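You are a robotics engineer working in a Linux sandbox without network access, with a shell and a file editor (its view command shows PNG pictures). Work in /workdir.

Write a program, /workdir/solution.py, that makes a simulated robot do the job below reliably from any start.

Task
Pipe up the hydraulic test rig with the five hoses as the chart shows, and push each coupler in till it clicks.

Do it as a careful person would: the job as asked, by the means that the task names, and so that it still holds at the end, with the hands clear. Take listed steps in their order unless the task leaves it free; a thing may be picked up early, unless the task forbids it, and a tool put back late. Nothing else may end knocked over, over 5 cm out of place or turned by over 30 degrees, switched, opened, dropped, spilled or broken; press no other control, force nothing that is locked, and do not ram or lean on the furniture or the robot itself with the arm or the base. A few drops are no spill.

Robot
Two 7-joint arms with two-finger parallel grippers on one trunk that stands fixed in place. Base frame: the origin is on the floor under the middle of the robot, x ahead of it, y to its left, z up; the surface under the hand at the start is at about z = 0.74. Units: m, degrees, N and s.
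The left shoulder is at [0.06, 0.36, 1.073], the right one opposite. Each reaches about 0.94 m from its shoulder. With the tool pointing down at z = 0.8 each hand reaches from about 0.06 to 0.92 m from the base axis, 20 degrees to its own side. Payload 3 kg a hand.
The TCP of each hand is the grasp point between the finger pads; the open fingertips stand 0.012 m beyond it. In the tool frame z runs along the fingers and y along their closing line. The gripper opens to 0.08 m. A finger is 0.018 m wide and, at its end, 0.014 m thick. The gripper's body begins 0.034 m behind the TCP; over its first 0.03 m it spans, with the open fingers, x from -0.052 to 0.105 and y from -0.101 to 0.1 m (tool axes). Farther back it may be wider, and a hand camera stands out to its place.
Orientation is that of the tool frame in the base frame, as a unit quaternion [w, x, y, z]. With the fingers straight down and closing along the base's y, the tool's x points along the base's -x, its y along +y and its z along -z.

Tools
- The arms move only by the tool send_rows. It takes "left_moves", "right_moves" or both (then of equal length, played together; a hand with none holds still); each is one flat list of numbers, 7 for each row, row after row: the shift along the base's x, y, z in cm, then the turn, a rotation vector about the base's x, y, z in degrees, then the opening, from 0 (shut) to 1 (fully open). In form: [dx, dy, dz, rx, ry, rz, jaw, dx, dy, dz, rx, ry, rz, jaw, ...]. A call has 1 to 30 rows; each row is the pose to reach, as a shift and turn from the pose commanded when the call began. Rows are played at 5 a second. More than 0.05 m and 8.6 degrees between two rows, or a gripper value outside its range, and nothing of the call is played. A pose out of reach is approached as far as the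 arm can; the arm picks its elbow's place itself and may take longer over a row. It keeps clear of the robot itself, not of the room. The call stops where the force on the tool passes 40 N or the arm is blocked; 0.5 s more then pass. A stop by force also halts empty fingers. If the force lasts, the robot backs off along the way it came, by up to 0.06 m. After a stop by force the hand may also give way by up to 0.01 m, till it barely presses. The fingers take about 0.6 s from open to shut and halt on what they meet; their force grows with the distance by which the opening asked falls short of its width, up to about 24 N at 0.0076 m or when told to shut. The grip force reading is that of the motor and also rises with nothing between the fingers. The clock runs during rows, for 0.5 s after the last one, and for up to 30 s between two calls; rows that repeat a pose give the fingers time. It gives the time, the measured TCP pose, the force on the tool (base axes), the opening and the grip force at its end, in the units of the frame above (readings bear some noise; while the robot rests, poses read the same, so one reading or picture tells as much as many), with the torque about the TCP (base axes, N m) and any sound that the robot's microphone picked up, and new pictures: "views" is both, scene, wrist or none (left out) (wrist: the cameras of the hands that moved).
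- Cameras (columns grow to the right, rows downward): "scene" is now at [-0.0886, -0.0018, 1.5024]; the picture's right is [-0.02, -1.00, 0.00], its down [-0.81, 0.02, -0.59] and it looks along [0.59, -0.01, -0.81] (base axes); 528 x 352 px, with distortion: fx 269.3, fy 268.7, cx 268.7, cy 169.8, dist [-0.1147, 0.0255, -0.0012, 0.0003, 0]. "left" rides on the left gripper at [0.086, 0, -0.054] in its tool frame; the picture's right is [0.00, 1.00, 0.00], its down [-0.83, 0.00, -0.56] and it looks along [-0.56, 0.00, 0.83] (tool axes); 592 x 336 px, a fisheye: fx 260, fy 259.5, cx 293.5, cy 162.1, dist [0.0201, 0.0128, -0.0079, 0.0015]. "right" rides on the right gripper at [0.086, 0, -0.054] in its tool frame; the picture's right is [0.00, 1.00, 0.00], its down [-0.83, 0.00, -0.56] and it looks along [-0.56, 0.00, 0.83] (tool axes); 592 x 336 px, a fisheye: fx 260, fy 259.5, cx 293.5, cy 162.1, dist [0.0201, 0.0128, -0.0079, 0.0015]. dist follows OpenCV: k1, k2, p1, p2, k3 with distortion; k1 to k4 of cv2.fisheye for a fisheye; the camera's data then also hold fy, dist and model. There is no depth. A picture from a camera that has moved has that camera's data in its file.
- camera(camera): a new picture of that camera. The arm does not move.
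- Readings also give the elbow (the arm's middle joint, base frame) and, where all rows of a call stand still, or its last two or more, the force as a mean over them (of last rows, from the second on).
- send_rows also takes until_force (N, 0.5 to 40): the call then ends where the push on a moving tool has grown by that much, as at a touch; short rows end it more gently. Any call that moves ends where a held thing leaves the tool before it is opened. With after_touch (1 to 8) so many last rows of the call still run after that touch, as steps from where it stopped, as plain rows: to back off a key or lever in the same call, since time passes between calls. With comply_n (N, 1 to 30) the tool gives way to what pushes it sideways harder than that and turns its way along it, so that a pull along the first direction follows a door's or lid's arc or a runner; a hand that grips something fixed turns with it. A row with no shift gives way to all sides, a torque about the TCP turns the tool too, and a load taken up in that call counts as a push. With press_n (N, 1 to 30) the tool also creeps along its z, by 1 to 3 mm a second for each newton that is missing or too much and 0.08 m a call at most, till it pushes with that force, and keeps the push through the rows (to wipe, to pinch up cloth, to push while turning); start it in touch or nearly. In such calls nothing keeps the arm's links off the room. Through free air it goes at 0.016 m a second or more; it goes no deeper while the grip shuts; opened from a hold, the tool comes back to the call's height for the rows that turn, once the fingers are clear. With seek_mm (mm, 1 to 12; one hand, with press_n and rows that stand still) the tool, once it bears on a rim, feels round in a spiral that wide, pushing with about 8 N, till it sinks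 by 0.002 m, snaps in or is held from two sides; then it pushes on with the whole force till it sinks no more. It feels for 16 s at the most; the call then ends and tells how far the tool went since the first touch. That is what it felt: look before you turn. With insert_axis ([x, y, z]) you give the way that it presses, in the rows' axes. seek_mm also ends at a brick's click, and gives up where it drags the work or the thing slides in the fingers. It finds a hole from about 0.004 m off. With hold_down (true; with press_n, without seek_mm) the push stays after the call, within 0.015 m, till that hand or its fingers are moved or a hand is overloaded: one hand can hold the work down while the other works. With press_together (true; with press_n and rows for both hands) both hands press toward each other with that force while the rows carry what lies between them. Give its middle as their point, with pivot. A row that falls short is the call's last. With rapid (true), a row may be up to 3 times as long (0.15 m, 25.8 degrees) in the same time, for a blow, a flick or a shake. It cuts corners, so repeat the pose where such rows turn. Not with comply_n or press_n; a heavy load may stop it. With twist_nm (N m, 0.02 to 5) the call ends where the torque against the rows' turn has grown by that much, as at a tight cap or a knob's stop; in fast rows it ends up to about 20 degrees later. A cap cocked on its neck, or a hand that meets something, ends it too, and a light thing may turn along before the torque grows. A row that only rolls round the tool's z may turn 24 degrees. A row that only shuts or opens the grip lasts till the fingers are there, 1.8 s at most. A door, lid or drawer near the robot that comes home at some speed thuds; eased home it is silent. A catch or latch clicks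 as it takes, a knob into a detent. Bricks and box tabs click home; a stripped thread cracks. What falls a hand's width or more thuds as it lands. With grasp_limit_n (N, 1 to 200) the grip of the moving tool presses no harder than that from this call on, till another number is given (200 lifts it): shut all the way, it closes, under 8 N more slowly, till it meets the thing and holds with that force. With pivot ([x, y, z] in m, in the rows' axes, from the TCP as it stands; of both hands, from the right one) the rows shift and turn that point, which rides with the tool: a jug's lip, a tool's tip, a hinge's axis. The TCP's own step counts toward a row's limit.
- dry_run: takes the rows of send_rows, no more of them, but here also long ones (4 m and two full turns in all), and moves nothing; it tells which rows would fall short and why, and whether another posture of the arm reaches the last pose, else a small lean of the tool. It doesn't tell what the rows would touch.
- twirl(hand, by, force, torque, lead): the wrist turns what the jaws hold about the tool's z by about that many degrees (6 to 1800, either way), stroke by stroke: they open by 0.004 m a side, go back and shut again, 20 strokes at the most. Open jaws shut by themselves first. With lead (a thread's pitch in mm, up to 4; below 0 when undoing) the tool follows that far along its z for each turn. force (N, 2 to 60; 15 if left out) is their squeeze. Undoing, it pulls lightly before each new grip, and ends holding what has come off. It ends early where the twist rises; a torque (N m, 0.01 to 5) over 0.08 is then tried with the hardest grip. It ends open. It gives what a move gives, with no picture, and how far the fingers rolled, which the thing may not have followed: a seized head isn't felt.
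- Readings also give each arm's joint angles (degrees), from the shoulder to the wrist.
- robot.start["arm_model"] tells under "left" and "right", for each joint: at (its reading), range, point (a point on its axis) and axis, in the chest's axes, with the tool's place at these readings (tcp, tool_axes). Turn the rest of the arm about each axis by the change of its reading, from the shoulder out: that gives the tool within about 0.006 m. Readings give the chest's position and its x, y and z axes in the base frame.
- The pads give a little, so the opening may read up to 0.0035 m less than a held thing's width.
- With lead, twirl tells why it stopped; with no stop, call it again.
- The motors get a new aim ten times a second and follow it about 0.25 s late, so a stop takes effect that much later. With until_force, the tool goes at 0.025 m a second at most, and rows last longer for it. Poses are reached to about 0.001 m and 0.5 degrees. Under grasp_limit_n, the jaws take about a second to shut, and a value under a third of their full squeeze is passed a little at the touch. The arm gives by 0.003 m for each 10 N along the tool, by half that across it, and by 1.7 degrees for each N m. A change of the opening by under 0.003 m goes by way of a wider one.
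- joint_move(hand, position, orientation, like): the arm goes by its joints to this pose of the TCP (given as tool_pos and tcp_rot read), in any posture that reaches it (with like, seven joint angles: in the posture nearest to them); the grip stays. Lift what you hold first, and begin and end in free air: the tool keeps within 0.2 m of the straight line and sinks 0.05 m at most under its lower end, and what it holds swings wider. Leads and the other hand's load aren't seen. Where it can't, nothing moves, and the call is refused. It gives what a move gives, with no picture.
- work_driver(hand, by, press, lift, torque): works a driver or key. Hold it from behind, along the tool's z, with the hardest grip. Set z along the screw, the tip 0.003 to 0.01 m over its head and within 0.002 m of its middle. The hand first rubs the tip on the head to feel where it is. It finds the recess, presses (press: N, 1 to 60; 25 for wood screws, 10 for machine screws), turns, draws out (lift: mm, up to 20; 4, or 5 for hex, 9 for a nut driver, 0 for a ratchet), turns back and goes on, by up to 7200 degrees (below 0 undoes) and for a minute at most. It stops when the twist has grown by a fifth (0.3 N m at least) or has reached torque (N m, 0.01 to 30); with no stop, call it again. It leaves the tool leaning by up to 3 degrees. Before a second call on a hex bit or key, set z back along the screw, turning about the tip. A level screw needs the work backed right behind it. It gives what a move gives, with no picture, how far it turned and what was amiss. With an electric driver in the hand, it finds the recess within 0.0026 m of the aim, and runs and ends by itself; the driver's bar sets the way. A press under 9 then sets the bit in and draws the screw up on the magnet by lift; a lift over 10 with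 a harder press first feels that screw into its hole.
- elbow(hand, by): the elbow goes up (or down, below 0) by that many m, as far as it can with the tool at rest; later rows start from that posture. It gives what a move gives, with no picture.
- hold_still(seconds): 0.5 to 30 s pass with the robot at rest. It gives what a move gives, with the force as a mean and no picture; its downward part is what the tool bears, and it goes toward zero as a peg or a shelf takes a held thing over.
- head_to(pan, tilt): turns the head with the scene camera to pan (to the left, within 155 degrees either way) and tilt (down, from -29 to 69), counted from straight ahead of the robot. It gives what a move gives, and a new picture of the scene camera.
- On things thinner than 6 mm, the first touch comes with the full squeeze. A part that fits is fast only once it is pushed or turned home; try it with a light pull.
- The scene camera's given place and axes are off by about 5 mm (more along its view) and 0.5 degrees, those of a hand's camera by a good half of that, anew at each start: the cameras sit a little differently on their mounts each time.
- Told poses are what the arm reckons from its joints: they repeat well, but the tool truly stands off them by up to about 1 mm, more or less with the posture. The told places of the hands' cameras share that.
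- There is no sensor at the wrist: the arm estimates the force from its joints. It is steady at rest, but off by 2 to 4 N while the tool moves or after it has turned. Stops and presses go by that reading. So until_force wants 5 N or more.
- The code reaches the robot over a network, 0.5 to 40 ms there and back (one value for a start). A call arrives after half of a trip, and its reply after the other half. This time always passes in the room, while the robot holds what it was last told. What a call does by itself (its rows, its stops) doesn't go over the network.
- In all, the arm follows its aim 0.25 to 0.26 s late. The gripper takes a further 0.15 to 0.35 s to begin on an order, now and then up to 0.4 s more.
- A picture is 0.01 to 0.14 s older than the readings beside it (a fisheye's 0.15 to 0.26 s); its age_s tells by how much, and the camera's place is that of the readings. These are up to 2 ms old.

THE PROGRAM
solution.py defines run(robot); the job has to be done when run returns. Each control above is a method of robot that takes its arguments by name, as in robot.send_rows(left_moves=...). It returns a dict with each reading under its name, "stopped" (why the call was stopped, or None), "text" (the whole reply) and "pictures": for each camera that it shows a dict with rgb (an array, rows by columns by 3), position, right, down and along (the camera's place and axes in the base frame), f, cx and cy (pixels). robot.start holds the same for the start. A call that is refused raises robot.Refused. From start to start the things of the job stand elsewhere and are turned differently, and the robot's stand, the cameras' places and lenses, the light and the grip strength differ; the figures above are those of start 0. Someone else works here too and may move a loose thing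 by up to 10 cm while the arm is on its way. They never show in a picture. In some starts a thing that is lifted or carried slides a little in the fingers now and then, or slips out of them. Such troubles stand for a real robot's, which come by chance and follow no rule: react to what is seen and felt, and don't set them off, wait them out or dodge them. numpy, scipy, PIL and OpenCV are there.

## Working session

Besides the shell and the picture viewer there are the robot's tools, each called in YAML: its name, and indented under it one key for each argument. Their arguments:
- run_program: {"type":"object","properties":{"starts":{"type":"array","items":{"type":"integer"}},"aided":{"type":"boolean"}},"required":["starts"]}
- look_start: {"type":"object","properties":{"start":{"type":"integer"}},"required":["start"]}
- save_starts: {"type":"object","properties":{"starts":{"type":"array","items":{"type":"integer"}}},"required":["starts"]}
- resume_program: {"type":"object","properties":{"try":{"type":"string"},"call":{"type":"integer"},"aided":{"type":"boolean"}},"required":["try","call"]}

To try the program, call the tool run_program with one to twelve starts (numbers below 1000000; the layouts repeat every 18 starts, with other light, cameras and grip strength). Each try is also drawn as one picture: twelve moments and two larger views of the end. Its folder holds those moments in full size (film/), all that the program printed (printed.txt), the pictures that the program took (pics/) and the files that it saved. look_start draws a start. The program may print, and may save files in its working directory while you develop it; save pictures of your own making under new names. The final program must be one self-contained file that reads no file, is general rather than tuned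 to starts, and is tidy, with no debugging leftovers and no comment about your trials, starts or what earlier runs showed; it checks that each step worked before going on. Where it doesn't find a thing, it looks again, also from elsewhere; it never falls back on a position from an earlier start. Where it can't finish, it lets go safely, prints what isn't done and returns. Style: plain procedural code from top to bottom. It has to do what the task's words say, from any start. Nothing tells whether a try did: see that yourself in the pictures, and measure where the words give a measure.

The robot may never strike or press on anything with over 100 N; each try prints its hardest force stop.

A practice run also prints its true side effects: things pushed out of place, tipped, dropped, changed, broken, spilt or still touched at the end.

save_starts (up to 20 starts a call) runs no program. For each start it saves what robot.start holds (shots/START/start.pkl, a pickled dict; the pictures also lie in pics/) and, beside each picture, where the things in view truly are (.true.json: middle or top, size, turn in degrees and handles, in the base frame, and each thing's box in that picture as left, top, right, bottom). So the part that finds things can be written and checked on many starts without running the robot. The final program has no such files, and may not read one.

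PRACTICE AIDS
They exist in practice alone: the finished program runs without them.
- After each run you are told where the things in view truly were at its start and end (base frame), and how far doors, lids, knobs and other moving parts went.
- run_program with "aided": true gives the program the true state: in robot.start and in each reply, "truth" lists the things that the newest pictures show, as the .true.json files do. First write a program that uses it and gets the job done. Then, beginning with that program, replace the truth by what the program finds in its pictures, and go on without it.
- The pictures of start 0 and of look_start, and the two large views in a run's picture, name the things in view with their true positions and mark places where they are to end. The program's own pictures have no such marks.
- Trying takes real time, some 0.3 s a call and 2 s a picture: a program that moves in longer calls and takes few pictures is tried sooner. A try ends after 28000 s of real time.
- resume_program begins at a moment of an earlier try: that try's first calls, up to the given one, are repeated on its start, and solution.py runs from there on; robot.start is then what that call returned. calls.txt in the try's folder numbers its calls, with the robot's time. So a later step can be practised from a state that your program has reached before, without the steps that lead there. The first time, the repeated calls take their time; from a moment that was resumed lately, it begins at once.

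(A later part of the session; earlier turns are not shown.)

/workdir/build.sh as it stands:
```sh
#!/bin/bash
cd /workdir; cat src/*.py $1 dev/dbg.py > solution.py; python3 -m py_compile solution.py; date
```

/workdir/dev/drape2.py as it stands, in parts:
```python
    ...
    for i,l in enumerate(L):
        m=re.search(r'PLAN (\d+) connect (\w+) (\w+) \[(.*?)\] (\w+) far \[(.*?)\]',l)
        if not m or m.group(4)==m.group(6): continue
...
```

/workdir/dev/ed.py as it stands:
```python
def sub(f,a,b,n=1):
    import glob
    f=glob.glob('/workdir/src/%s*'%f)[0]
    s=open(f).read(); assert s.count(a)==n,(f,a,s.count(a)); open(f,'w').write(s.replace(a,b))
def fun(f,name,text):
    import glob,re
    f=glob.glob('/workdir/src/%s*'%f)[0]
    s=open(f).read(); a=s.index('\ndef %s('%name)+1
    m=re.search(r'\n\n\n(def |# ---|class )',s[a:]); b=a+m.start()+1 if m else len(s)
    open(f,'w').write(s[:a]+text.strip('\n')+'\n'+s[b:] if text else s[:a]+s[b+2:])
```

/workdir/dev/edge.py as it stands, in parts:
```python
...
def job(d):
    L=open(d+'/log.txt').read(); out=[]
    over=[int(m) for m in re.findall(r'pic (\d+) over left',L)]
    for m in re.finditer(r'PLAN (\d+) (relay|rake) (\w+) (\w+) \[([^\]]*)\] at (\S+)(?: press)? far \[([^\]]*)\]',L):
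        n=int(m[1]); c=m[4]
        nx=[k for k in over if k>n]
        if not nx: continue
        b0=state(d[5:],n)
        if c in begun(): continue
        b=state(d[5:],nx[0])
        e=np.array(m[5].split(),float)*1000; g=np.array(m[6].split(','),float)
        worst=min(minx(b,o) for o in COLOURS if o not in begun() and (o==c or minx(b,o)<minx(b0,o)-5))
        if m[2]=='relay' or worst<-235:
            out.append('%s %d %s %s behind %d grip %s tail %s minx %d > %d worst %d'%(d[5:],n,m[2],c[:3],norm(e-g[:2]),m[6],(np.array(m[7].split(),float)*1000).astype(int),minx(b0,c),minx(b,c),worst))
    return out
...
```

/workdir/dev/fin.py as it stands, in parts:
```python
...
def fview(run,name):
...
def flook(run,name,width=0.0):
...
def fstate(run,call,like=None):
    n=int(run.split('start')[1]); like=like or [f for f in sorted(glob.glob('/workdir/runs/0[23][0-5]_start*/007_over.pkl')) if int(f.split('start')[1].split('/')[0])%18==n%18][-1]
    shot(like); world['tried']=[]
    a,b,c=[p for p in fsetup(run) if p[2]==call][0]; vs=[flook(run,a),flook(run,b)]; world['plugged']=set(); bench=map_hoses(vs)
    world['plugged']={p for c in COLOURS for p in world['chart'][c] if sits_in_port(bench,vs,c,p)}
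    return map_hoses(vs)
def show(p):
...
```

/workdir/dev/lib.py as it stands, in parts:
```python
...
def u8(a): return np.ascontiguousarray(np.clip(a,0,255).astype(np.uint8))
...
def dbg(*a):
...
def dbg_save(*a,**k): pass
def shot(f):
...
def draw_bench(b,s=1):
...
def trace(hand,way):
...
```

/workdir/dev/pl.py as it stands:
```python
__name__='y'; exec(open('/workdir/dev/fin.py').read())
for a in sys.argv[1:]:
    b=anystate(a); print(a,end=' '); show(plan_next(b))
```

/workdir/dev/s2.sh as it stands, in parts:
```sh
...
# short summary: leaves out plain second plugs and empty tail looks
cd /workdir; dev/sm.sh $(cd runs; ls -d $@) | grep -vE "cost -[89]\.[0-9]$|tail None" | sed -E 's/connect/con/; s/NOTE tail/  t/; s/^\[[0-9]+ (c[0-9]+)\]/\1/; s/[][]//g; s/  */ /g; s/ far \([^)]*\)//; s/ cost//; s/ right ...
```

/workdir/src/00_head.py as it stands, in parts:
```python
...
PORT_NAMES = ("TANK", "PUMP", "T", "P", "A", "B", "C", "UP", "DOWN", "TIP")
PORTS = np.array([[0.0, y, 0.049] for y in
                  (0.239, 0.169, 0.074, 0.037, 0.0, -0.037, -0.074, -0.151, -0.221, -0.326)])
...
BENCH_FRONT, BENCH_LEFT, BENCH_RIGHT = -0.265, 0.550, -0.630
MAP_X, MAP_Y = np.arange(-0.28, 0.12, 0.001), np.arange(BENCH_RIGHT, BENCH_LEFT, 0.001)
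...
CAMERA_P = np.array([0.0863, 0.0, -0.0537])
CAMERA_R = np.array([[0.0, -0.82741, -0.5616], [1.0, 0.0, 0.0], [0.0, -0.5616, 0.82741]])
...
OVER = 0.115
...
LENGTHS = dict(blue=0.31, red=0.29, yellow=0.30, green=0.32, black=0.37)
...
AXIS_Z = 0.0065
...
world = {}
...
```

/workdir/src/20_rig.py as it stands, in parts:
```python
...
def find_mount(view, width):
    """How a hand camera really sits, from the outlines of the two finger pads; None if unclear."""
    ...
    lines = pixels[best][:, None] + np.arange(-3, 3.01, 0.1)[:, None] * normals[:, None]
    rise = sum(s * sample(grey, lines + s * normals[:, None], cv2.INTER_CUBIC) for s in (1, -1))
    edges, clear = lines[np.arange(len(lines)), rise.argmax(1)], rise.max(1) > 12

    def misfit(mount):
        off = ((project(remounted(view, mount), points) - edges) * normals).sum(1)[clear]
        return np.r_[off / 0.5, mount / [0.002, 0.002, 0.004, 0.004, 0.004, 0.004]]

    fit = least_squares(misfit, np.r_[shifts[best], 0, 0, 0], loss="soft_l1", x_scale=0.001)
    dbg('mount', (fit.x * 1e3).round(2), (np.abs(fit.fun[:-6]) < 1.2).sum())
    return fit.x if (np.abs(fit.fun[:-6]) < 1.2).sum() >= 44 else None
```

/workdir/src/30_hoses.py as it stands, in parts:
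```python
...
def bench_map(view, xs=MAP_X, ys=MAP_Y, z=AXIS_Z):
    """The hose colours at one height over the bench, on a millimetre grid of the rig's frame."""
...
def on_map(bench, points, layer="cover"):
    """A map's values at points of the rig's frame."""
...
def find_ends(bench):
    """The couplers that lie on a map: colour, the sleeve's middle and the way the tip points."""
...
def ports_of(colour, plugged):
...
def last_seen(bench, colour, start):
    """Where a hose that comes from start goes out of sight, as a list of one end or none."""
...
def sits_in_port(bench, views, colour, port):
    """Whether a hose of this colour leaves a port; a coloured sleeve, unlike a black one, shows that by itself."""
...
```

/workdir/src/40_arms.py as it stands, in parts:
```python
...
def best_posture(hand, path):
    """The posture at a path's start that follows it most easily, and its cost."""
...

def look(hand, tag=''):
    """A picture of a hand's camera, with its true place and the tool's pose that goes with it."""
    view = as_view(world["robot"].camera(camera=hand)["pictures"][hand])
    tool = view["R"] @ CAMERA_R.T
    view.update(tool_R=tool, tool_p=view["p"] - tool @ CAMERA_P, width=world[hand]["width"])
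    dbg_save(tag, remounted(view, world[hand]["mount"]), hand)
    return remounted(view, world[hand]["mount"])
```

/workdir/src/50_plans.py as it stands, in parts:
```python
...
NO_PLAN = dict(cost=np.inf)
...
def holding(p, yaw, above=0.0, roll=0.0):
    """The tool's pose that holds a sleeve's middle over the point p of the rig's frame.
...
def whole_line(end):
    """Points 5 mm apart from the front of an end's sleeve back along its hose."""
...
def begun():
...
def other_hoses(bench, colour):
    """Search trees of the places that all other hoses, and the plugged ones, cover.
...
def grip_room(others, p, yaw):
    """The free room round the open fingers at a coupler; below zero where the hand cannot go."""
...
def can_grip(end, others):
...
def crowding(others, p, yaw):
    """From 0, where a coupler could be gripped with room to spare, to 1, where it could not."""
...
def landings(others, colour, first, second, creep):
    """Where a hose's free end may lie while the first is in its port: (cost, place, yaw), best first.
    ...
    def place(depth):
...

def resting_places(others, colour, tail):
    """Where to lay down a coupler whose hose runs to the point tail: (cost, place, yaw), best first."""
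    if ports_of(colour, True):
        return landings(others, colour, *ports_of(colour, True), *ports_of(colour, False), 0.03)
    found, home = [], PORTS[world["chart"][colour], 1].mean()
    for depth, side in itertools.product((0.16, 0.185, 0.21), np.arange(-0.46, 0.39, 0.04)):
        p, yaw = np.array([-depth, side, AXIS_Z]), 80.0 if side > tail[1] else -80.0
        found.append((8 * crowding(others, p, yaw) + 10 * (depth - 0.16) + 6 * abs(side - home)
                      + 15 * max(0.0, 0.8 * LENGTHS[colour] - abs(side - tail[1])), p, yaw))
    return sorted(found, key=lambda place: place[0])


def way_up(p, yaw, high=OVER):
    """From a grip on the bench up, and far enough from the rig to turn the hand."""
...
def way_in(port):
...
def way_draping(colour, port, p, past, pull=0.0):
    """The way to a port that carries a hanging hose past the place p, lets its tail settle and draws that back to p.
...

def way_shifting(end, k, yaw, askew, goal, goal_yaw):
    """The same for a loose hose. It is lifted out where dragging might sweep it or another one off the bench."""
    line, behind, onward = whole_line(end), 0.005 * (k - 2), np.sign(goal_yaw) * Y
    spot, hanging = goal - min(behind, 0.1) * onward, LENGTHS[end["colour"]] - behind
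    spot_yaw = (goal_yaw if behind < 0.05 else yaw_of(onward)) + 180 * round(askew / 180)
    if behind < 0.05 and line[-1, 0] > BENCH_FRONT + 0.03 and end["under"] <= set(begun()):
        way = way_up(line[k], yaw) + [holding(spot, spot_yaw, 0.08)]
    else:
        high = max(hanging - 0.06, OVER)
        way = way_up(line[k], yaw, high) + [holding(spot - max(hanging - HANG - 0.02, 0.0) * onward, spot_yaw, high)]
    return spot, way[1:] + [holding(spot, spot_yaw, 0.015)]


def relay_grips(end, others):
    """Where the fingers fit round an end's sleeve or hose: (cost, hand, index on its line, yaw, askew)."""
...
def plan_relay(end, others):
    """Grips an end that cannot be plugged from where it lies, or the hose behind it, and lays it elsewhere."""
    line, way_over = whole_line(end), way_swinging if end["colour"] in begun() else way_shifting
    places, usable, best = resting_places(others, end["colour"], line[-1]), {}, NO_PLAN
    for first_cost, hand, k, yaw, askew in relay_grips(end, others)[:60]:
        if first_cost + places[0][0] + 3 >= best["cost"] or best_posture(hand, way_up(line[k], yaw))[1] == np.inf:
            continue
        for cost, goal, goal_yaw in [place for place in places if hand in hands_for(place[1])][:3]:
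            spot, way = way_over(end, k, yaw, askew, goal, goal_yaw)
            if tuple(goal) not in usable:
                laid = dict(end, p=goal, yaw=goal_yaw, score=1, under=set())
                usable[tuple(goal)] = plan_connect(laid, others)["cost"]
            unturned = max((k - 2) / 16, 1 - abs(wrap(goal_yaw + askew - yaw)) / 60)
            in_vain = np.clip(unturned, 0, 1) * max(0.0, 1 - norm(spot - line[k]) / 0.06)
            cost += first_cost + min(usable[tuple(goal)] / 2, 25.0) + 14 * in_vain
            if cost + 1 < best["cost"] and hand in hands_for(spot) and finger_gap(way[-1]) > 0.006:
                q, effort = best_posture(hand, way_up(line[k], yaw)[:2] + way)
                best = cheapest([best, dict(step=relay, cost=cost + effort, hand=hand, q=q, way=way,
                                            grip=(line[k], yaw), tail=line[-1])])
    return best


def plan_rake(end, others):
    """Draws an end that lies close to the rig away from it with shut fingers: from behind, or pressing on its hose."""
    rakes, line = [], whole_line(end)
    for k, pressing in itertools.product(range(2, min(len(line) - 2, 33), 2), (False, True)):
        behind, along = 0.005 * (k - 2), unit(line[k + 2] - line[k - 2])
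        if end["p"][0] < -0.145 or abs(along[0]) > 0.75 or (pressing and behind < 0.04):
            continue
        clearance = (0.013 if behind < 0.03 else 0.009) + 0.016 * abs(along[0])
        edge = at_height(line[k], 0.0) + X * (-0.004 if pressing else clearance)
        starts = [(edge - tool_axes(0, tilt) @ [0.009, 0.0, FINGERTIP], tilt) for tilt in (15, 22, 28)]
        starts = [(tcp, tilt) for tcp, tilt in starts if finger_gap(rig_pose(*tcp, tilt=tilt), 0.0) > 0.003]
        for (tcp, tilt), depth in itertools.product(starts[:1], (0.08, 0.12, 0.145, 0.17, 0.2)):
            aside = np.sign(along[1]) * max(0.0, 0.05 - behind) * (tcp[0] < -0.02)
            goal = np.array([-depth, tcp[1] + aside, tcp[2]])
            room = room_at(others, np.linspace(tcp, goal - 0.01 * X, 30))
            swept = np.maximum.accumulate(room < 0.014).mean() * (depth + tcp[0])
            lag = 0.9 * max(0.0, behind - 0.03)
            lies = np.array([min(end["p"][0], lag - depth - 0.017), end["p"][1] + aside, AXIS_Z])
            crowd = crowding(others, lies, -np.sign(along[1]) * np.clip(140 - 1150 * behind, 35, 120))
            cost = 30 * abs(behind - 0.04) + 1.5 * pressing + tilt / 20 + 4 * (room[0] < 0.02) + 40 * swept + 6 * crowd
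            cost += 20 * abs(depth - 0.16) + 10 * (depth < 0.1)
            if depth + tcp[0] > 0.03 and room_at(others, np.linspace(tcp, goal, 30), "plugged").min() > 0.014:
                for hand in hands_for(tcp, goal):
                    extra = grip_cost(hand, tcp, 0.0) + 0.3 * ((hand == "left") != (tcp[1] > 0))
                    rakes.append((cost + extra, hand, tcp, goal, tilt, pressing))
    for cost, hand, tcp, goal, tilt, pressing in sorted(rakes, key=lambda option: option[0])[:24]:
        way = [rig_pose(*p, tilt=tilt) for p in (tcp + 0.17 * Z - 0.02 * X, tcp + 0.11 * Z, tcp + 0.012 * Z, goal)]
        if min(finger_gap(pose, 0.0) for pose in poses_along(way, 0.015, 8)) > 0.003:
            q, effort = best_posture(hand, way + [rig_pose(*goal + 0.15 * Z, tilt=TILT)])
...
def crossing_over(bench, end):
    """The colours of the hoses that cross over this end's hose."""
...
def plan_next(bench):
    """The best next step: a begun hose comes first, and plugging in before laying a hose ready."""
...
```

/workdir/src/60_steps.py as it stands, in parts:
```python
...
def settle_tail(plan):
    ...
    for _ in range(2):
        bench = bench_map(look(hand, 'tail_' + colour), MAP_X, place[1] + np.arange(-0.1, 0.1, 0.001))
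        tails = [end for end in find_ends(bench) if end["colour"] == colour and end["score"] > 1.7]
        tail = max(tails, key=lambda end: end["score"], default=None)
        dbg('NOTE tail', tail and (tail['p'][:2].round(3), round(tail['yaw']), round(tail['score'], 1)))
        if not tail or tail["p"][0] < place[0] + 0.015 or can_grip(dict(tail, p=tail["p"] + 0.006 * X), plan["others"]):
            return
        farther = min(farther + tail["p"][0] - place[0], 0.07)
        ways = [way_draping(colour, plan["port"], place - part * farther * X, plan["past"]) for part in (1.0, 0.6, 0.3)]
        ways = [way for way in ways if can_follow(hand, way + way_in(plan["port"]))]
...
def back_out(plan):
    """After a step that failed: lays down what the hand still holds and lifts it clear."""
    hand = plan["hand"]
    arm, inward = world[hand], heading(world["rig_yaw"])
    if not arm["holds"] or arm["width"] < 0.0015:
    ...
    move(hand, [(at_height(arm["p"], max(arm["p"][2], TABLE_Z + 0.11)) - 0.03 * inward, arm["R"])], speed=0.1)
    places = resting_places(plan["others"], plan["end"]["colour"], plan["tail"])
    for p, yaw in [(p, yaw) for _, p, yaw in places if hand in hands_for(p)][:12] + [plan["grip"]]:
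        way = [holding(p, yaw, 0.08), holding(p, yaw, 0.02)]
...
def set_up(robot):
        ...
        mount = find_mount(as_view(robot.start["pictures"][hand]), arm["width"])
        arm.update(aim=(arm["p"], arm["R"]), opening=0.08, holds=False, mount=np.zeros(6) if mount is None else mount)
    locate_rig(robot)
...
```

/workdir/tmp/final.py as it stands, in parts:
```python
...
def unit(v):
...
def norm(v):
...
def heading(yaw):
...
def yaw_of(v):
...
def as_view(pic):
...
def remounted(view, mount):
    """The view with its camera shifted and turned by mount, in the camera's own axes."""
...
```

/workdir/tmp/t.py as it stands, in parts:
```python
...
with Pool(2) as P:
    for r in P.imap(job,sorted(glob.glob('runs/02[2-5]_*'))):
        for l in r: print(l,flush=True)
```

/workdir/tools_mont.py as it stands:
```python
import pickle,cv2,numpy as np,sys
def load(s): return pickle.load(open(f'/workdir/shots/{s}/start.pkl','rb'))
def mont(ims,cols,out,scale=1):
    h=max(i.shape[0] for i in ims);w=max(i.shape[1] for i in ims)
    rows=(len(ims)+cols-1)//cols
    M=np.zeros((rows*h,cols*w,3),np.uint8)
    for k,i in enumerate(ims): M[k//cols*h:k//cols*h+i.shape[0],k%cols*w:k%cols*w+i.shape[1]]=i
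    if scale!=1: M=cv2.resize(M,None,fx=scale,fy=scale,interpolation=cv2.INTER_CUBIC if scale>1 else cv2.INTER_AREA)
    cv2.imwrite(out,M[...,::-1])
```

View /workdir/tmp/a.png

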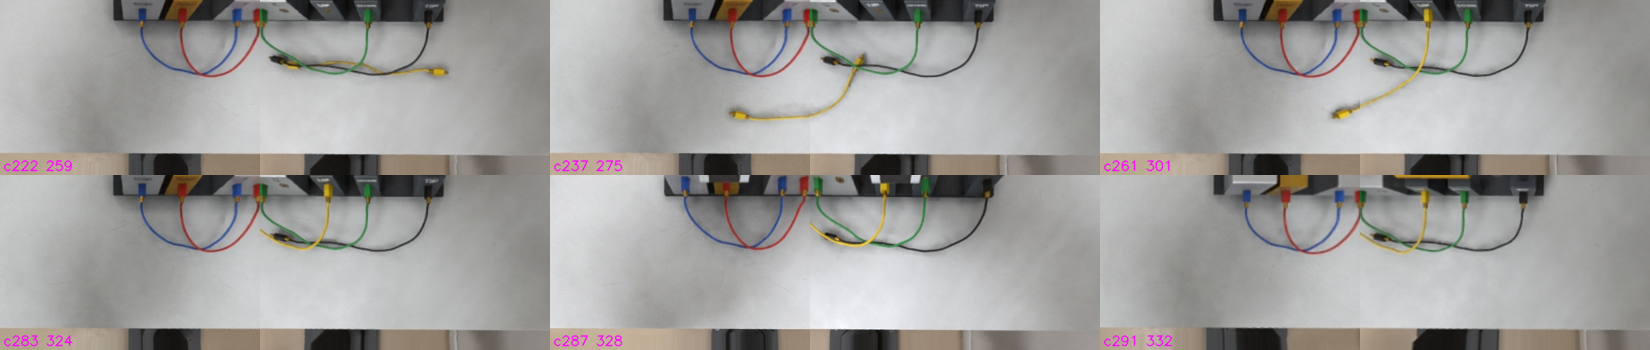

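```bash
cd /workdir && python3 - <<'E'
s=open('dev/fin.py').read()
s=s.replace("if sits_in_port(bench,vs,c,p)}","if sits_in_port(bench,vs,c,p) and PORT_NAMES[p] not in os.environ.get('NOT','').split()}")
open('dev/fin.py','w').write(s)
E
NOT=C V=1 W=1 python3 dev/pl.py 31/102/c285 | grep -vE "^(mount|ports)";  NOT=C V=1 W=1 python3 dev/pl.py 31/104/c222 31/104/c283 | grep -vE "^(ports)"; python3 dev/fin.py 031_start104 0 221
```

```text
31/102/c285   option black relay [-0.174 -0.294] -93.0 right None cost 34.0
  option black relay [-0.018 -0.031] -9.0 right None cost 16.7
  option black rake [-0.018 -0.031] -9.0 right None cost 21.1
relay right black end [-18. -31.] grip [-128.  -75.] 15 None cost 16.7
    (-132,-76,128|15) (-132,-76,198|15) (-185,-200,198|87) (-185,-85,29|89)
mount [-0. -0. -0.  0. -0.  0.] 35
mount [ 0.06 -1.    0.58  1.29  1.93 -0.23] 64
31/104/c222   option yellow relay [-0.103 -0.355] -96.0 right None cost 8.4
  option yellow rake [-0.103 -0.355] -96.0 right None cost 10.9
relay right yellow end [-103. -355.] grip [-103. -355.] 84 None cost 8.4
    (-103,-360,128|83) (-125,-360,128|83) (-184,144,93|-100) (-184,144,29|-100)
31/104/c283 NONE
```

View /workdir/tmp/a.png

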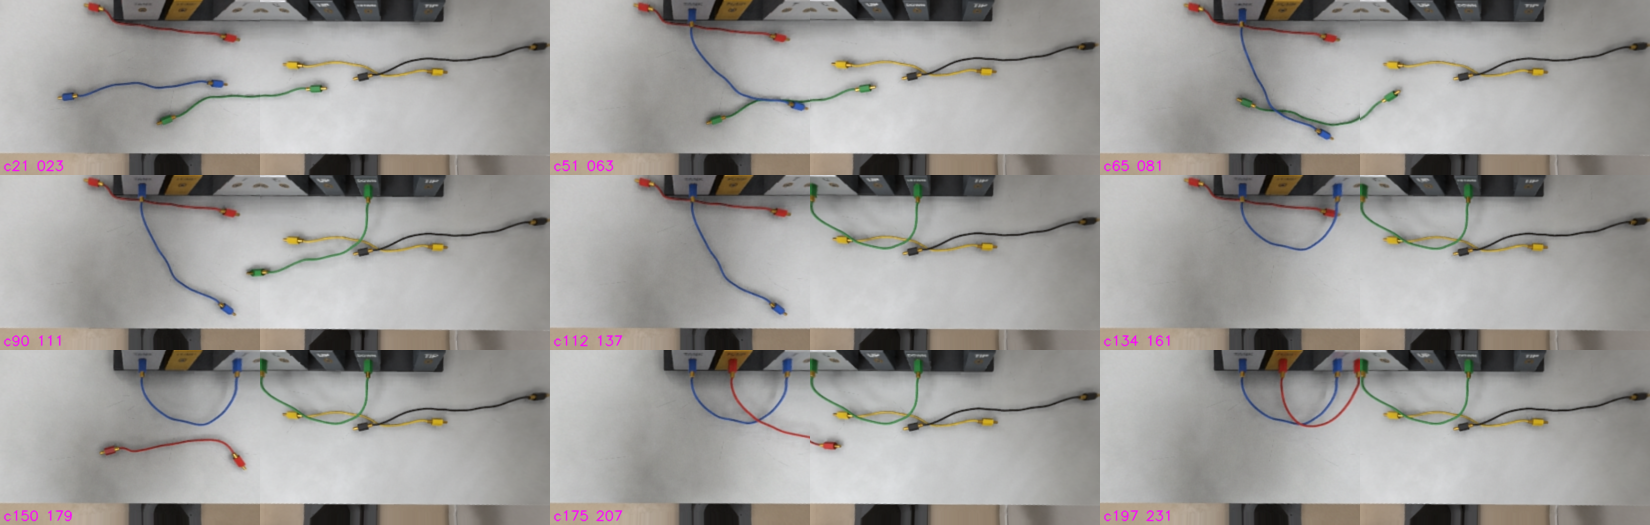

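```bash
cd /workdir && cat > tmp/q.py <<'E'
__name__='y'; exec(open('/workdir/dev/fin.py').read())
run='031_start104'; b=fstate(run,197); p=plan_next(b); os.environ['W']='1'; show(p); print(p['tail'],p['past'])
v=flook(run,'245_right',0.013); m=bench_map(v,MAP_X,p['tail'][1]+np.arange(-.1,.1,.001)); m['ends']=find_ends(m); print([(e['colour'],e['p'].round(3),e['yaw'],e['score']) for e in m['ends']])
mont([u8(v['rgb']),draw_bench(m),u8(fview(run,'000_right')['rgb'])],3,'tmp/a.png')
E
python3 tmp/q.py; cat dev/why.py; grep -h "\] mount" runs/02[2-5]*/log.txt runs/030*/log.txt | awk '{print $NF}' | sort -n | uniq -c | tr '\n' ' '
```

```text
connect right black end [ -52. -563.] grip [ -52. -563.] -84 9 cost 14.8
    (-52,-557,128|-83) (-125,-557,128|-83) (-125,59,313|0) (-55,59,313|0) (-55,59,308|0) (-55,59,302|0) (-55,59,296|0) (-55,59,291|0) (-55,59,285|0) (-55,59,279|0) (-55,59,273|0) (-95,-201,132|-5) (-84,-330,105|-5)
[-0.16       -0.05031902  0.0065    ] 0.11
[('green', array([-0.074, -0.149,  0.006]), 99.0, 1.6013621091842651)]
import sys; sys.path.insert(0,'/workdir'); exec(open('/workdir/dev/lib.py').read())
for a in sys.argv[1:]:
    r,s,n=a.split('/'); b=state('%03d_start%s'%(int(r),s),int(n)); print(a,world['rig_p'].round(3))
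    for e in b['ends']:
        o=other_hoses(b,e['colour'])
        print('  ',e['colour'],e['p'][:2].round(3),e['yaw'],'score %.1f trail %d room %.3f'%(e['score'],len(e['trail']),grip_room(o,e['p'],e['yaw'])),'up',[round(best_posture(h,way_up(e['p'],e['yaw']))[1],1) for h in HANDS],'connect %.1f'%plan_connect(dict(e,under=False),o)['cost'])
      1 29       1 48       1 52       1 54       4 56       3 59       5 60       3 61       9 62       6 63      66 64 
```

View /workdir/tmp/a.png

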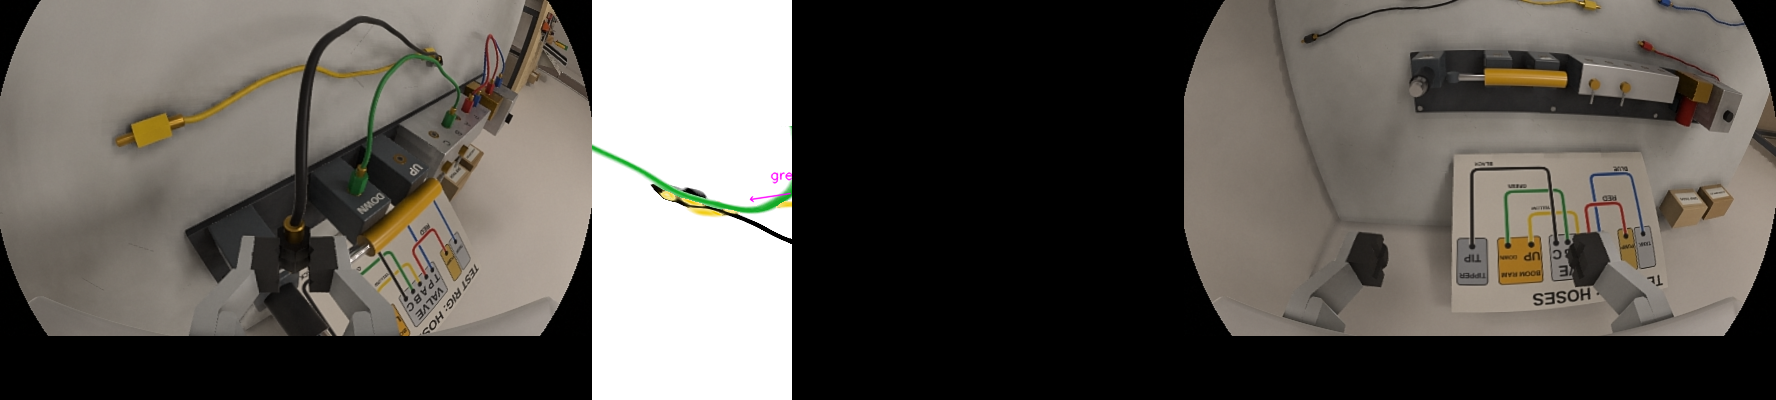

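```bash
cd /workdir && cat > tmp/q.py <<'E'
__name__='y'; exec(open('/workdir/dev/fin.py').read())
import re
from multiprocessing import Pool
def one(d):
    L=open(d+'/log.txt').read().split('\n'); out=[]
    for i,l in enumerate(L):
        m=re.search(r'pic (\d+) tail_(\w+)',l)
        if not m or 'tail None' not in L[i+1]: continue
        pl=[x for x in L[:i] if 'PLAN' in x][-1]; far=np.array(re.search(r'far \[([^\]]*)\]',pl).group(1).split(),float); port=PORT_NAMES.index(re.search(r'\] (\w+) far',pl).group(1))
        c=m.group(2); nxt=[x for x in L[i:] if 'ENDS' in x or 'FAILED' in x][0]
        t=re.search(c[:3]+r'\((-?\d+),(-?\d+),(-?\d+)\)([\d.]+)',nxt)
        try: v=shot('%s/%03d_tail_%s.pkl'%(d,int(m.group(1)),c))
        except Exception: continue
        b=bench_map(v,MAP_X,far[1]+np.arange(-.1,.1,.001)); e=last_seen(b,c,PORTS[port])
        if e:
            ahead=e[0]['p']+0.01*heading(e[0]['yaw']); vis=bool(np.isfinite(on_map(b,ahead,'range')))
        out.append((os.path.basename(d),m.group(1),c,(1000*far).round().tolist(),e and ((1000*e[0]['p'][:2]).round().tolist(),round(e[0]['yaw']),vis),t and [float(x) for x in t.groups()]))
    return out
R=sum([one(d) for d in sorted(glob.glob('runs/02[2-5]_*')+glob.glob('runs/030_*'))],[])
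print(len(R),'with last_seen',sum(bool(r[4]) for r in R))
for r in R:
    if (r[4] and r[4][0][0]>r[3][0]+15 and r[4][0][0]>-150) or (r[5] and r[5][0]>-140): print(*r)
E
python3 tmp/q.py; sed -n 36,46p dev/lib.py; cat > tmp/q2.py <<'E'
__name__='y'; exec(open('/workdir/dev/fin.py').read())
os.environ['NOT']='C'; b=fstate('031_start102',285); e=b['ends'][0]; print(e['p'],e['yaw'],world['rig_p'],world['arm_model']['right']['range'])
o=other_hoses(b,'black'); c,p,yaw=landings(o,'black',9,6,.05)[0]
print(best_posture('right',way_up(e['p'],e['yaw'])))
trace('right',way_up(e['p'],e['yaw'])+[w for i,w in enumerate(way_draping('black',9,p,.11)) if i in (0,8,9,10)]+way_in(9))
E
python3 tmp/q2.py
```

```text
164 with last_seen 54
022_start26 10 black [-160.0, -50.0] ([-7.0, 66.0], 90, True) [-158.0, -41.0, 93.0, 2.6]
022_start32 44 black [-160.0, -50.0] ([-7.0, 66.0], 90, True) [-218.0, -65.0, 114.0, 2.5]
022_start33 19 black [-160.0, -50.0] ([-84.0, -2.0], 70, True) [-111.0, -100.0, 98.0, 0.0]
023_start39 10 black [-220.0, -78.0] ([-7.0, 38.0], 90, True) [-179.0, -46.0, 93.0, 2.4]
023_start40 57 black [-180.0, -58.0] ([-7.0, 58.0], 90, True) [-176.0, -54.0, 96.0, 2.5]
023_start41 27 black [-160.0, -50.0] ([-9.0, -52.0], 94, True) [-178.0, -60.0, 96.0, 2.6]
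023_start42 28 black [-160.0, -50.0] ([-7.0, 66.0], 90, True) [-158.0, -48.0, 90.0, 2.5]
023_start44 10 black [-160.0, -50.0] ([-7.0, -30.0], 90, True) [-187.0, -55.0, 105.0, 2.6]
024_start50 44 black [-160.0, -50.0] ([-7.0, 66.0], 90, True) [-191.0, -61.0, 99.0, 2.6]
025_start57 30 green [-220.0, -34.0] [] [-128.0, -216.0, 174.0, 0.0]
030_start66 58 black [-160.0, -50.0] ([-8.0, 66.0], 91, True) [-164.0, -76.0, 66.0, 2.7]
030_start70 30 black [-160.0, -50.0] ([-113.0, 8.0], 98, True) [-112.0, -31.0, 90.0, 2.4]
030_start73 28 black [-180.0, -58.0] ([-8.0, 58.0], 91, True) [-198.0, -58.0, 105.0, 2.6]
030_start82 10 black [-160.0, -50.0] ([-7.0, 66.0], 89, True) [-204.0, -64.0, 108.0, 2.5]
    q=postures_for(hand,*way[0]); Q=[q]; R=[posture_room(hand,q)]
    if len(q)==0: print('no posture'); return
    for a,b in zip(way,way[1:]):
        r=np.full(len(q),99.)
        for p,Rr in poses_along([a,b],.04,15):
            q,l=joints_toward(hand,q,p,Rr,2); r=np.minimum(r,np.where(l<.02,posture_room(hand,q),-1))
        Q.append(q);R.append(r)
    k=np.min(R,0).argmax()
    for q,r in zip(Q,R): print('     ',q[k].round(),r[k].round())
[-0.17373476 -0.29447518  0.0065    ] -93.0 [ 0.5102488  -0.04413852  0.74048936] [[-164.0, 164.0], [-99.0, 99.0], [-164.0, 164.0], [6.0, 174.0], [-164.0, 164.0], [-33.0, 179.0], [-209.0, 119.0]]
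(array([ 55.74664151,  22.79720864, -24.48260222, 164.45242134,  68.32915801,   1.16390819,  56.77938462]), 3.3756732094001594)
      [ 54.  22. -23. 165.  67.   1.  58.] 9.0
      [ 127.   29. -106.  164.   24.   50.   85.] -1.0
      [ 126.   29. -106.  164.   23.   50.   85.] 10.0
      [ 147.   13. -104.  127.    8.   49.   38.] 12.0
      [135.   7. -91. 130.   1.  43.  44.] 21.0
      [ 174.    5. -162.  161.   84.   34.  -62.] -16.0
      [ 162.   -3. -174.  157.   68.   40.  -70.] -10.0
      [ 163.  -15. -174.  150.   75.   37.  -78.] -10.0
      [ 164.  -20. -173.  142.   71.   37.  -72.] -9.0
```

```bash
cd /workdir && cp -r src tmp/src_031 && cat > tmp/e.py <<'E'
exec(open('/workdir/dev/ed.py').read())
sub('60','''        bench = bench_map(look(hand, 'tail_' + colour), MAP_X, place[1] + np.arange(-0.1, 0.1, 0.001))
        tails = [end for end in find_ends(bench) if end["colour"] == colour and end["score"] > 1.7]
        tail = max(tails, key=lambda end: end["score"], default=None)
''','''        bench = bench_map(look(hand, 'tail_' + colour), MAP_X[MAP_X < -0.025], place[1] + np.arange(-0.1, 0.1, 0.001))
        tails = [end for end in find_ends(bench) if end["colour"] == colour and end["score"] > 1.7]
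        tail = max(tails + last_seen(bench, colour, PORTS[plan["port"]]), key=lambda end: end["score"], default=None)
''')
sub('60','''        if not tail or tail["p"][0] < place[0] + 0.015 or can_grip(dict(tail, p=tail["p"] + 0.006 * X), plan["others"]):
            return
''','''        if (not tail or tail["p"][0] < place[0] + 0.015
                or grip_room(plan["others"], tail["p"] + 0.006 * X, tail["yaw"]) > 0.003):
            return
''')
sub('20','np.r_[shifts[best], 0, 0, 0]','np.r_[shifts[best], 0, 0, 0.001]')
fun('40','look','''
def look(hand, tag=''):
    """A picture of a hand's camera, with its true place and the tool's pose that goes with it."""
    arm, view = world[hand], as_view(world["robot"].camera(camera=hand)["pictures"][hand])
    tool = view["R"] @ CAMERA_R.T
    view.update(tool_R=tool, tool_p=view["p"] - tool @ CAMERA_P, width=arm["width"])
    if arm["mount"] is None and arm["width"] > 0.07:
        arm["mount"] = find_mount(view, arm["width"])
    dbg_save(tag, view if arm["mount"] is None else remounted(view, arm["mount"]), hand)
    return view if arm["mount"] is None else remounted(view, arm["mount"])
''')
sub('60','mount=np.zeros(6) if mount is None else mount)','mount=mount)')
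fun('50','resting_places','''
def resting_places(others, colour):
    """Where to lay down a coupler so that it can be plugged in from there: (cost, place, yaw)."""
    if colour in begun():
        return landings(others, colour, *ports_of(colour, True), *ports_of(colour, False), 0.03)
    found, home = [], PORTS[world["chart"][colour], 1].mean()
    for side, onward in itertools.product(np.arange(-0.46, 0.39, 0.04), (-1, 1)):
        for depth, yaw in ((0.16, 70.0 * onward), (0.185, 80.0 * onward), (0.21, 85.0 * onward)):
            p = np.array([-depth, side, AXIS_Z])
            if onward * side > -0.2:
                found.append((8 * crowding(others, p, yaw) + 20 * (depth - 0.16) + 6 * abs(side - home), p, yaw))
    return found


def stretching(places, colour, tail):
    """Resting places, best first, for a hose whose other end lies at tail; a slack one might slide off the bench."""
    def slack(p, yaw):
        return max(0.0, LENGTHS[colour] - 0.04 - np.sign(yaw) * (p[1] - tail[1])) * (colour not in begun())

    return sorted([(cost + 100 * slack(p, yaw), p, yaw) for cost, p, yaw in places], key=lambda place: place[0])
''')
fun('50','way_shifting','''
def lifting(end, k):
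    """How high to lift a loose hose by point k, and where that draws its tail.

    It is lifted right out where dragging might sweep it or another one off the bench.
    """
    line, hanging = whole_line(end), LENGTHS[end["colour"]] - 0.005 * (k - 2)
    dragged = k < 12 and line[-1, 0] > BENCH_FRONT + 0.03 and end["under"] <= set(begun())
    high = OVER if dragged else max(hanging - 0.06, OVER)
    return high, line[k] + unit(line[-1] - line[k]) * min(norm(line[-1] - line[k]), hanging - 0.6 * high)


def way_shifting(end, k, yaw, askew, goal, goal_yaw):
    """The spot and the way for a grip on point k of a loose hose that bring its end to goal."""
    behind, onward = 0.005 * (k - 2), np.sign(goal_yaw) * Y
    spot = goal - min(behind, 0.1) * onward
    spot_yaw = (goal_yaw if behind < 0.05 else yaw_of(onward)) + 180 * round(askew / 180)
    rise = way_up(whole_line(end)[k], yaw, lifting(end, k)[0])[1:]
    return spot, rise + [holding(spot, spot_yaw, 0.08), holding(spot, spot_yaw, 0.015)]
''')
sub('50','''    places, usable, best = resting_places(others, end["colour"], line[-1]), {}, NO_PLAN
    for first_cost, hand, k, yaw, askew in relay_grips(end, others)[:60]:
''','''    free, usable, best = resting_places(others, end["colour"]), {}, NO_PLAN
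    for first_cost, hand, k, yaw, askew in relay_grips(end, others)[:60]:
        places = stretching(free, end["colour"], lifting(end, k)[1])
''')
sub('50','''            if tuple(goal) not in usable:
''','''            if (*goal, goal_yaw) not in usable:
''')
sub('50','usable[tuple(goal)]','usable[(*goal, goal_yaw)]',2)
sub('60','''    places = resting_places(plan["others"], plan["end"]["colour"], plan["tail"])
''','''    places = stretching(resting_places(plan["others"], colour), colour, plan["tail"])
''')
sub('60','''    hand = plan["hand"]
    arm, inward''','''    hand, colour = plan["hand"], plan["end"]["colour"]
    arm, inward''')
sub('50','''    for k, pressing in itertools.product(range(2, min(len(line) - 2, 33), 2), (False, True)):
''','''    farthest = len(line) - 2 if end["colour"] in begun() else min(len(line) - 2, 33)
    for k, pressing in itertools.product(range(2, farthest, 2), (False, True)):
''')
E
python3 tmp/e.py; sed -i 's/b=bench_map(v,MAP_X,/b=bench_map(v,MAP_X[MAP_X<-0.025],/' tmp/q.py; python3 tmp/q.py &
(NOT=C V=1 W=1 python3 dev/pl.py 31/102/c164 31/102/c271 31/102/c285 | grep -vE "^(mount|ports)" > tmp/r1.txt) & (NOT=C V=1 W=1 python3 dev/pl.py 31/104/c222 31/104/c283 | grep -vE "^(ports)" > tmp/r2.txt); wait; cat tmp/r1.txt tmp/r2.txt; nproc
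```

```text
164 with last_seen 45
022_start33 19 black [-160.0, -50.0] ([-84.0, -2.0], 70, True) [-111.0, -100.0, 98.0, 0.0]
025_start57 30 green [-220.0, -34.0] [] [-128.0, -216.0, 174.0, 0.0]
030_start70 30 black [-160.0, -50.0] ([-113.0, 8.0], 98, True) [-112.0, -31.0, 90.0, 2.4]
31/102/c164   option blue relay [-0.185  0.384] 90.0 left None cost 22.0
  option blue relay [-0.192  0.084] -90.0 right None cost 13.7
  option green relay [-0.181  0.122] 102.0 right None cost 14.4
  option green relay [-0.187 -0.18 ] -96.0 right None cost 13.2
  option black relay [-0.153 -0.353] -102.0 right None cost 15.3
  option black relay [-0.038 -0.012] 66.0 right None cost 24.6
  option black rake [-0.038 -0.012] 66.0 right None cost 46.8
relay right green end [-187. -180.] grip [-187. -125.] 99 None cost 13.2
    (-185,-129,129|97) (-185,-129,218|97) (-160,-410,93|87) (-160,-410,29|89)
31/102/c271   option black relay [-0.153 -0.354] -102.0 right None cost 10.9
  option black relay [-0.039 -0.016] 63.0 right None cost 17.2
  option black rake [-0.039 -0.016] 63.0 right None cost 46.9
relay right black end [-153. -354.] grip [-153. -354.] 78 None cost 10.9
    (-154,-358,129|75) (-154,-358,129|75) (-158,-424,93|109) (-158,-424,29|109)
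31/102/c285   option black relay [-0.174 -0.294] -93.0 right None cost 11.8
  option black relay [-0.018 -0.031] -9.0 right None cost 15.0
  option black rake [-0.018 -0.031] -9.0 right None cost 21.1
relay right black end [-174. -294.] grip [-174. -294.] 87 None cost 11.8
    (-173,-299,129|83) (-173,-299,129|83) (-158,-384,93|108) (-158,-384,29|109)
mount [ 0.   -0.39 -0.96  2.06 -0.57  0.77] 64
mount [ 0.06 -1.    0.58  1.29  1.93 -0.23] 64
31/104/c222   option black rake [-0.077 -0.031] 78.0 right None cost 11.2
  option yellow relay [-0.103 -0.356] -96.0 right None cost 8.6
  option yellow rake [-0.103 -0.356] -96.0 right None cost 11.1
relay right yellow end [-103. -356.] grip [-103. -356.] 84 None cost 8.6
    (-103,-360,129|83) (-125,-360,129|83) (-184,144,93|-100) (-184,144,29|-100)
31/104/c283   option black rake [-0.083 -0.038] 78.0 right None cost 8.8
rake right black end [-83. -38.] grip [ -95. -234.] 0 None cost 8.8
    (-115,-234,183|0) (-95,-234,123|0) (-95,-234,25|0) (-145,-234,13|0)
2
```

```bash
cd /workdir && cat > tmp/e.py <<'E'
exec(open('/workdir/dev/ed.py').read())
sub('50','cost += 20 * abs(depth - 0.16) + 10 * (depth < 0.1)','cost += 20 * abs(depth - max(0.16, 0.14 + 0.4 * behind)) + 10 * (depth < 0.1)')
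E
python3 tmp/e.py; cat dev/res.py; cat > dev/fuzz.py <<'E'


_plan_next = plan_next
_rng = [None, 0]
def plan_next(bench):
    if _rng[0] is None: _rng[0] = np.random.default_rng(int(world['rig_p'][0] * 1e7) % 100000)
    r = _rng[0]; loose = [e for e in bench['ends'] if e['colour'] not in begun()]
    half = [c for c in begun() if ports_of(c, False)]
    if loose and not half and _rng[1] < 3 * (len(begun()) + 1):
        for _ in range(3):
            end = loose[r.integers(len(loose))]; others = other_hoses(bench, end['colour']); kmin = int(r.choice([0, 0, 9, 15, 23, 31]))
            g = relay_grips; globals()['relay_grips'] = lambda e, o: [x for x in g(e, o) if x[2] >= kmin]
            plan = plan_relay(dict(end, under=crossing_over(bench, end)), others); globals()['relay_grips'] = g
            if plan['cost'] < 22:
                _rng[1] += 1; dbg('FUZZ', kmin)
                return dict(plan, end=end, others=others)
    return _plan_next(bench)
E
cat dev/edge.py; ./build.sh dev/fuzz.py
```

```text
# ---- resume harness
def restore(robot, pat):
    import glob, pickle
    best = None
    for f in glob.glob('/workdir/runs/%s.pkl' % pat):
        d = pickle.load(open(f, 'rb')); w = d['world']
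        e = abs(w['_t'] - robot.start['time_s']) + 1000 * sum(norm(w[h]['p'] - robot.start[h + '_tool_pos']) for h in HANDS)
        if best is None or e < best[0]: best = (e, f, d)
    world.update(best[2]['world'], robot=robot)
    dbg('restored', best[:2])
    return best[2]['hand'], best[1][:-4].split('_')[-1]
def true_held(hand, colour):
    v = look(hand, 'probe_' + colour)
    R0 = v['tool_R'] @ tool_axes(0, TILT).T; p0 = v['tool_p'] + R0 @ [0, 0, AXIS_Z - GRIP_Z]
    o = min([o for o in world['_truth'] if o['name'] == colour + ' hose coupler'], key=lambda o: norm(o['centre'] - p0))
    dbg('TRUE in hand', (1000 * (o['centre'] - p0) @ R0).round(1), 'pitch', 90 - o['tilt'], 'rig', (1000 * to_rig(o['centre'])).round(1))
def true_hose(colour, hand):
    world['robot'].camera(camera='scene')
    dbg('TRUE hand', (1000 * to_rig(world[hand]['p'])).round(), *[((1000 * to_rig(o['centre'])).round(), o.get('tilt')) for o in world['_truth'] if o['name'].startswith(colour) and norm(o['centre'] - world[hand]['p']) > .03])
exec(open('dev/lib.py').read())
import re
from multiprocessing import Pool
def minx(b,c):
    pieces,_=ndimage.label(covered_by(b,c),np.ones((3,3)))
    xs=[box[0].start for box in ndimage.find_objects(pieces) if norm(pieces[box].shape)>25]
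    return -280+min(xs) if xs else 0
def job(d):
    L=open(d+'/log.txt').read(); out=[]
    over=[int(m) for m in re.findall(r'pic (\d+) over left',L)]
    for m in re.finditer(r'PLAN (\d+) (relay|rake) (\w+) (\w+) \[([^\]]*)\] at (\S+)(?: press)? far \[([^\]]*)\]',L):
        n=int(m[1]); c=m[4]
        nx=[k for k in over if k>n]
        if not nx: continue
        b0=state(d[5:],n)
        if c in begun(): continue
        b=state(d[5:],nx[0])
        e=np.array(m[5].split(),float)*1000; g=np.array(m[6].split(','),float)
        worst=min(minx(b,o) for o in COLOURS if o not in begun() and (o==c or minx(b,o)<minx(b0,o)-5))
        if m[2]=='relay' or worst<-235:
            out.append('%s %d %s %s behind %d grip %s tail %s minx %d > %d worst %d'%(d[5:],n,m[2],c[:3],norm(e-g[:2]),m[6],(np.array(m[7].split(),float)*1000).astype(int),minx(b0,c),minx(b,c),worst))
    return out
cv2.setNumThreads(1)
with Pool(2) as P:
    for r in P.imap(job,sorted(glob.glob('runs/02[2-5]_*'))):
        for l in r: print(l,flush=True)
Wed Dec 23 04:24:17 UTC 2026
```

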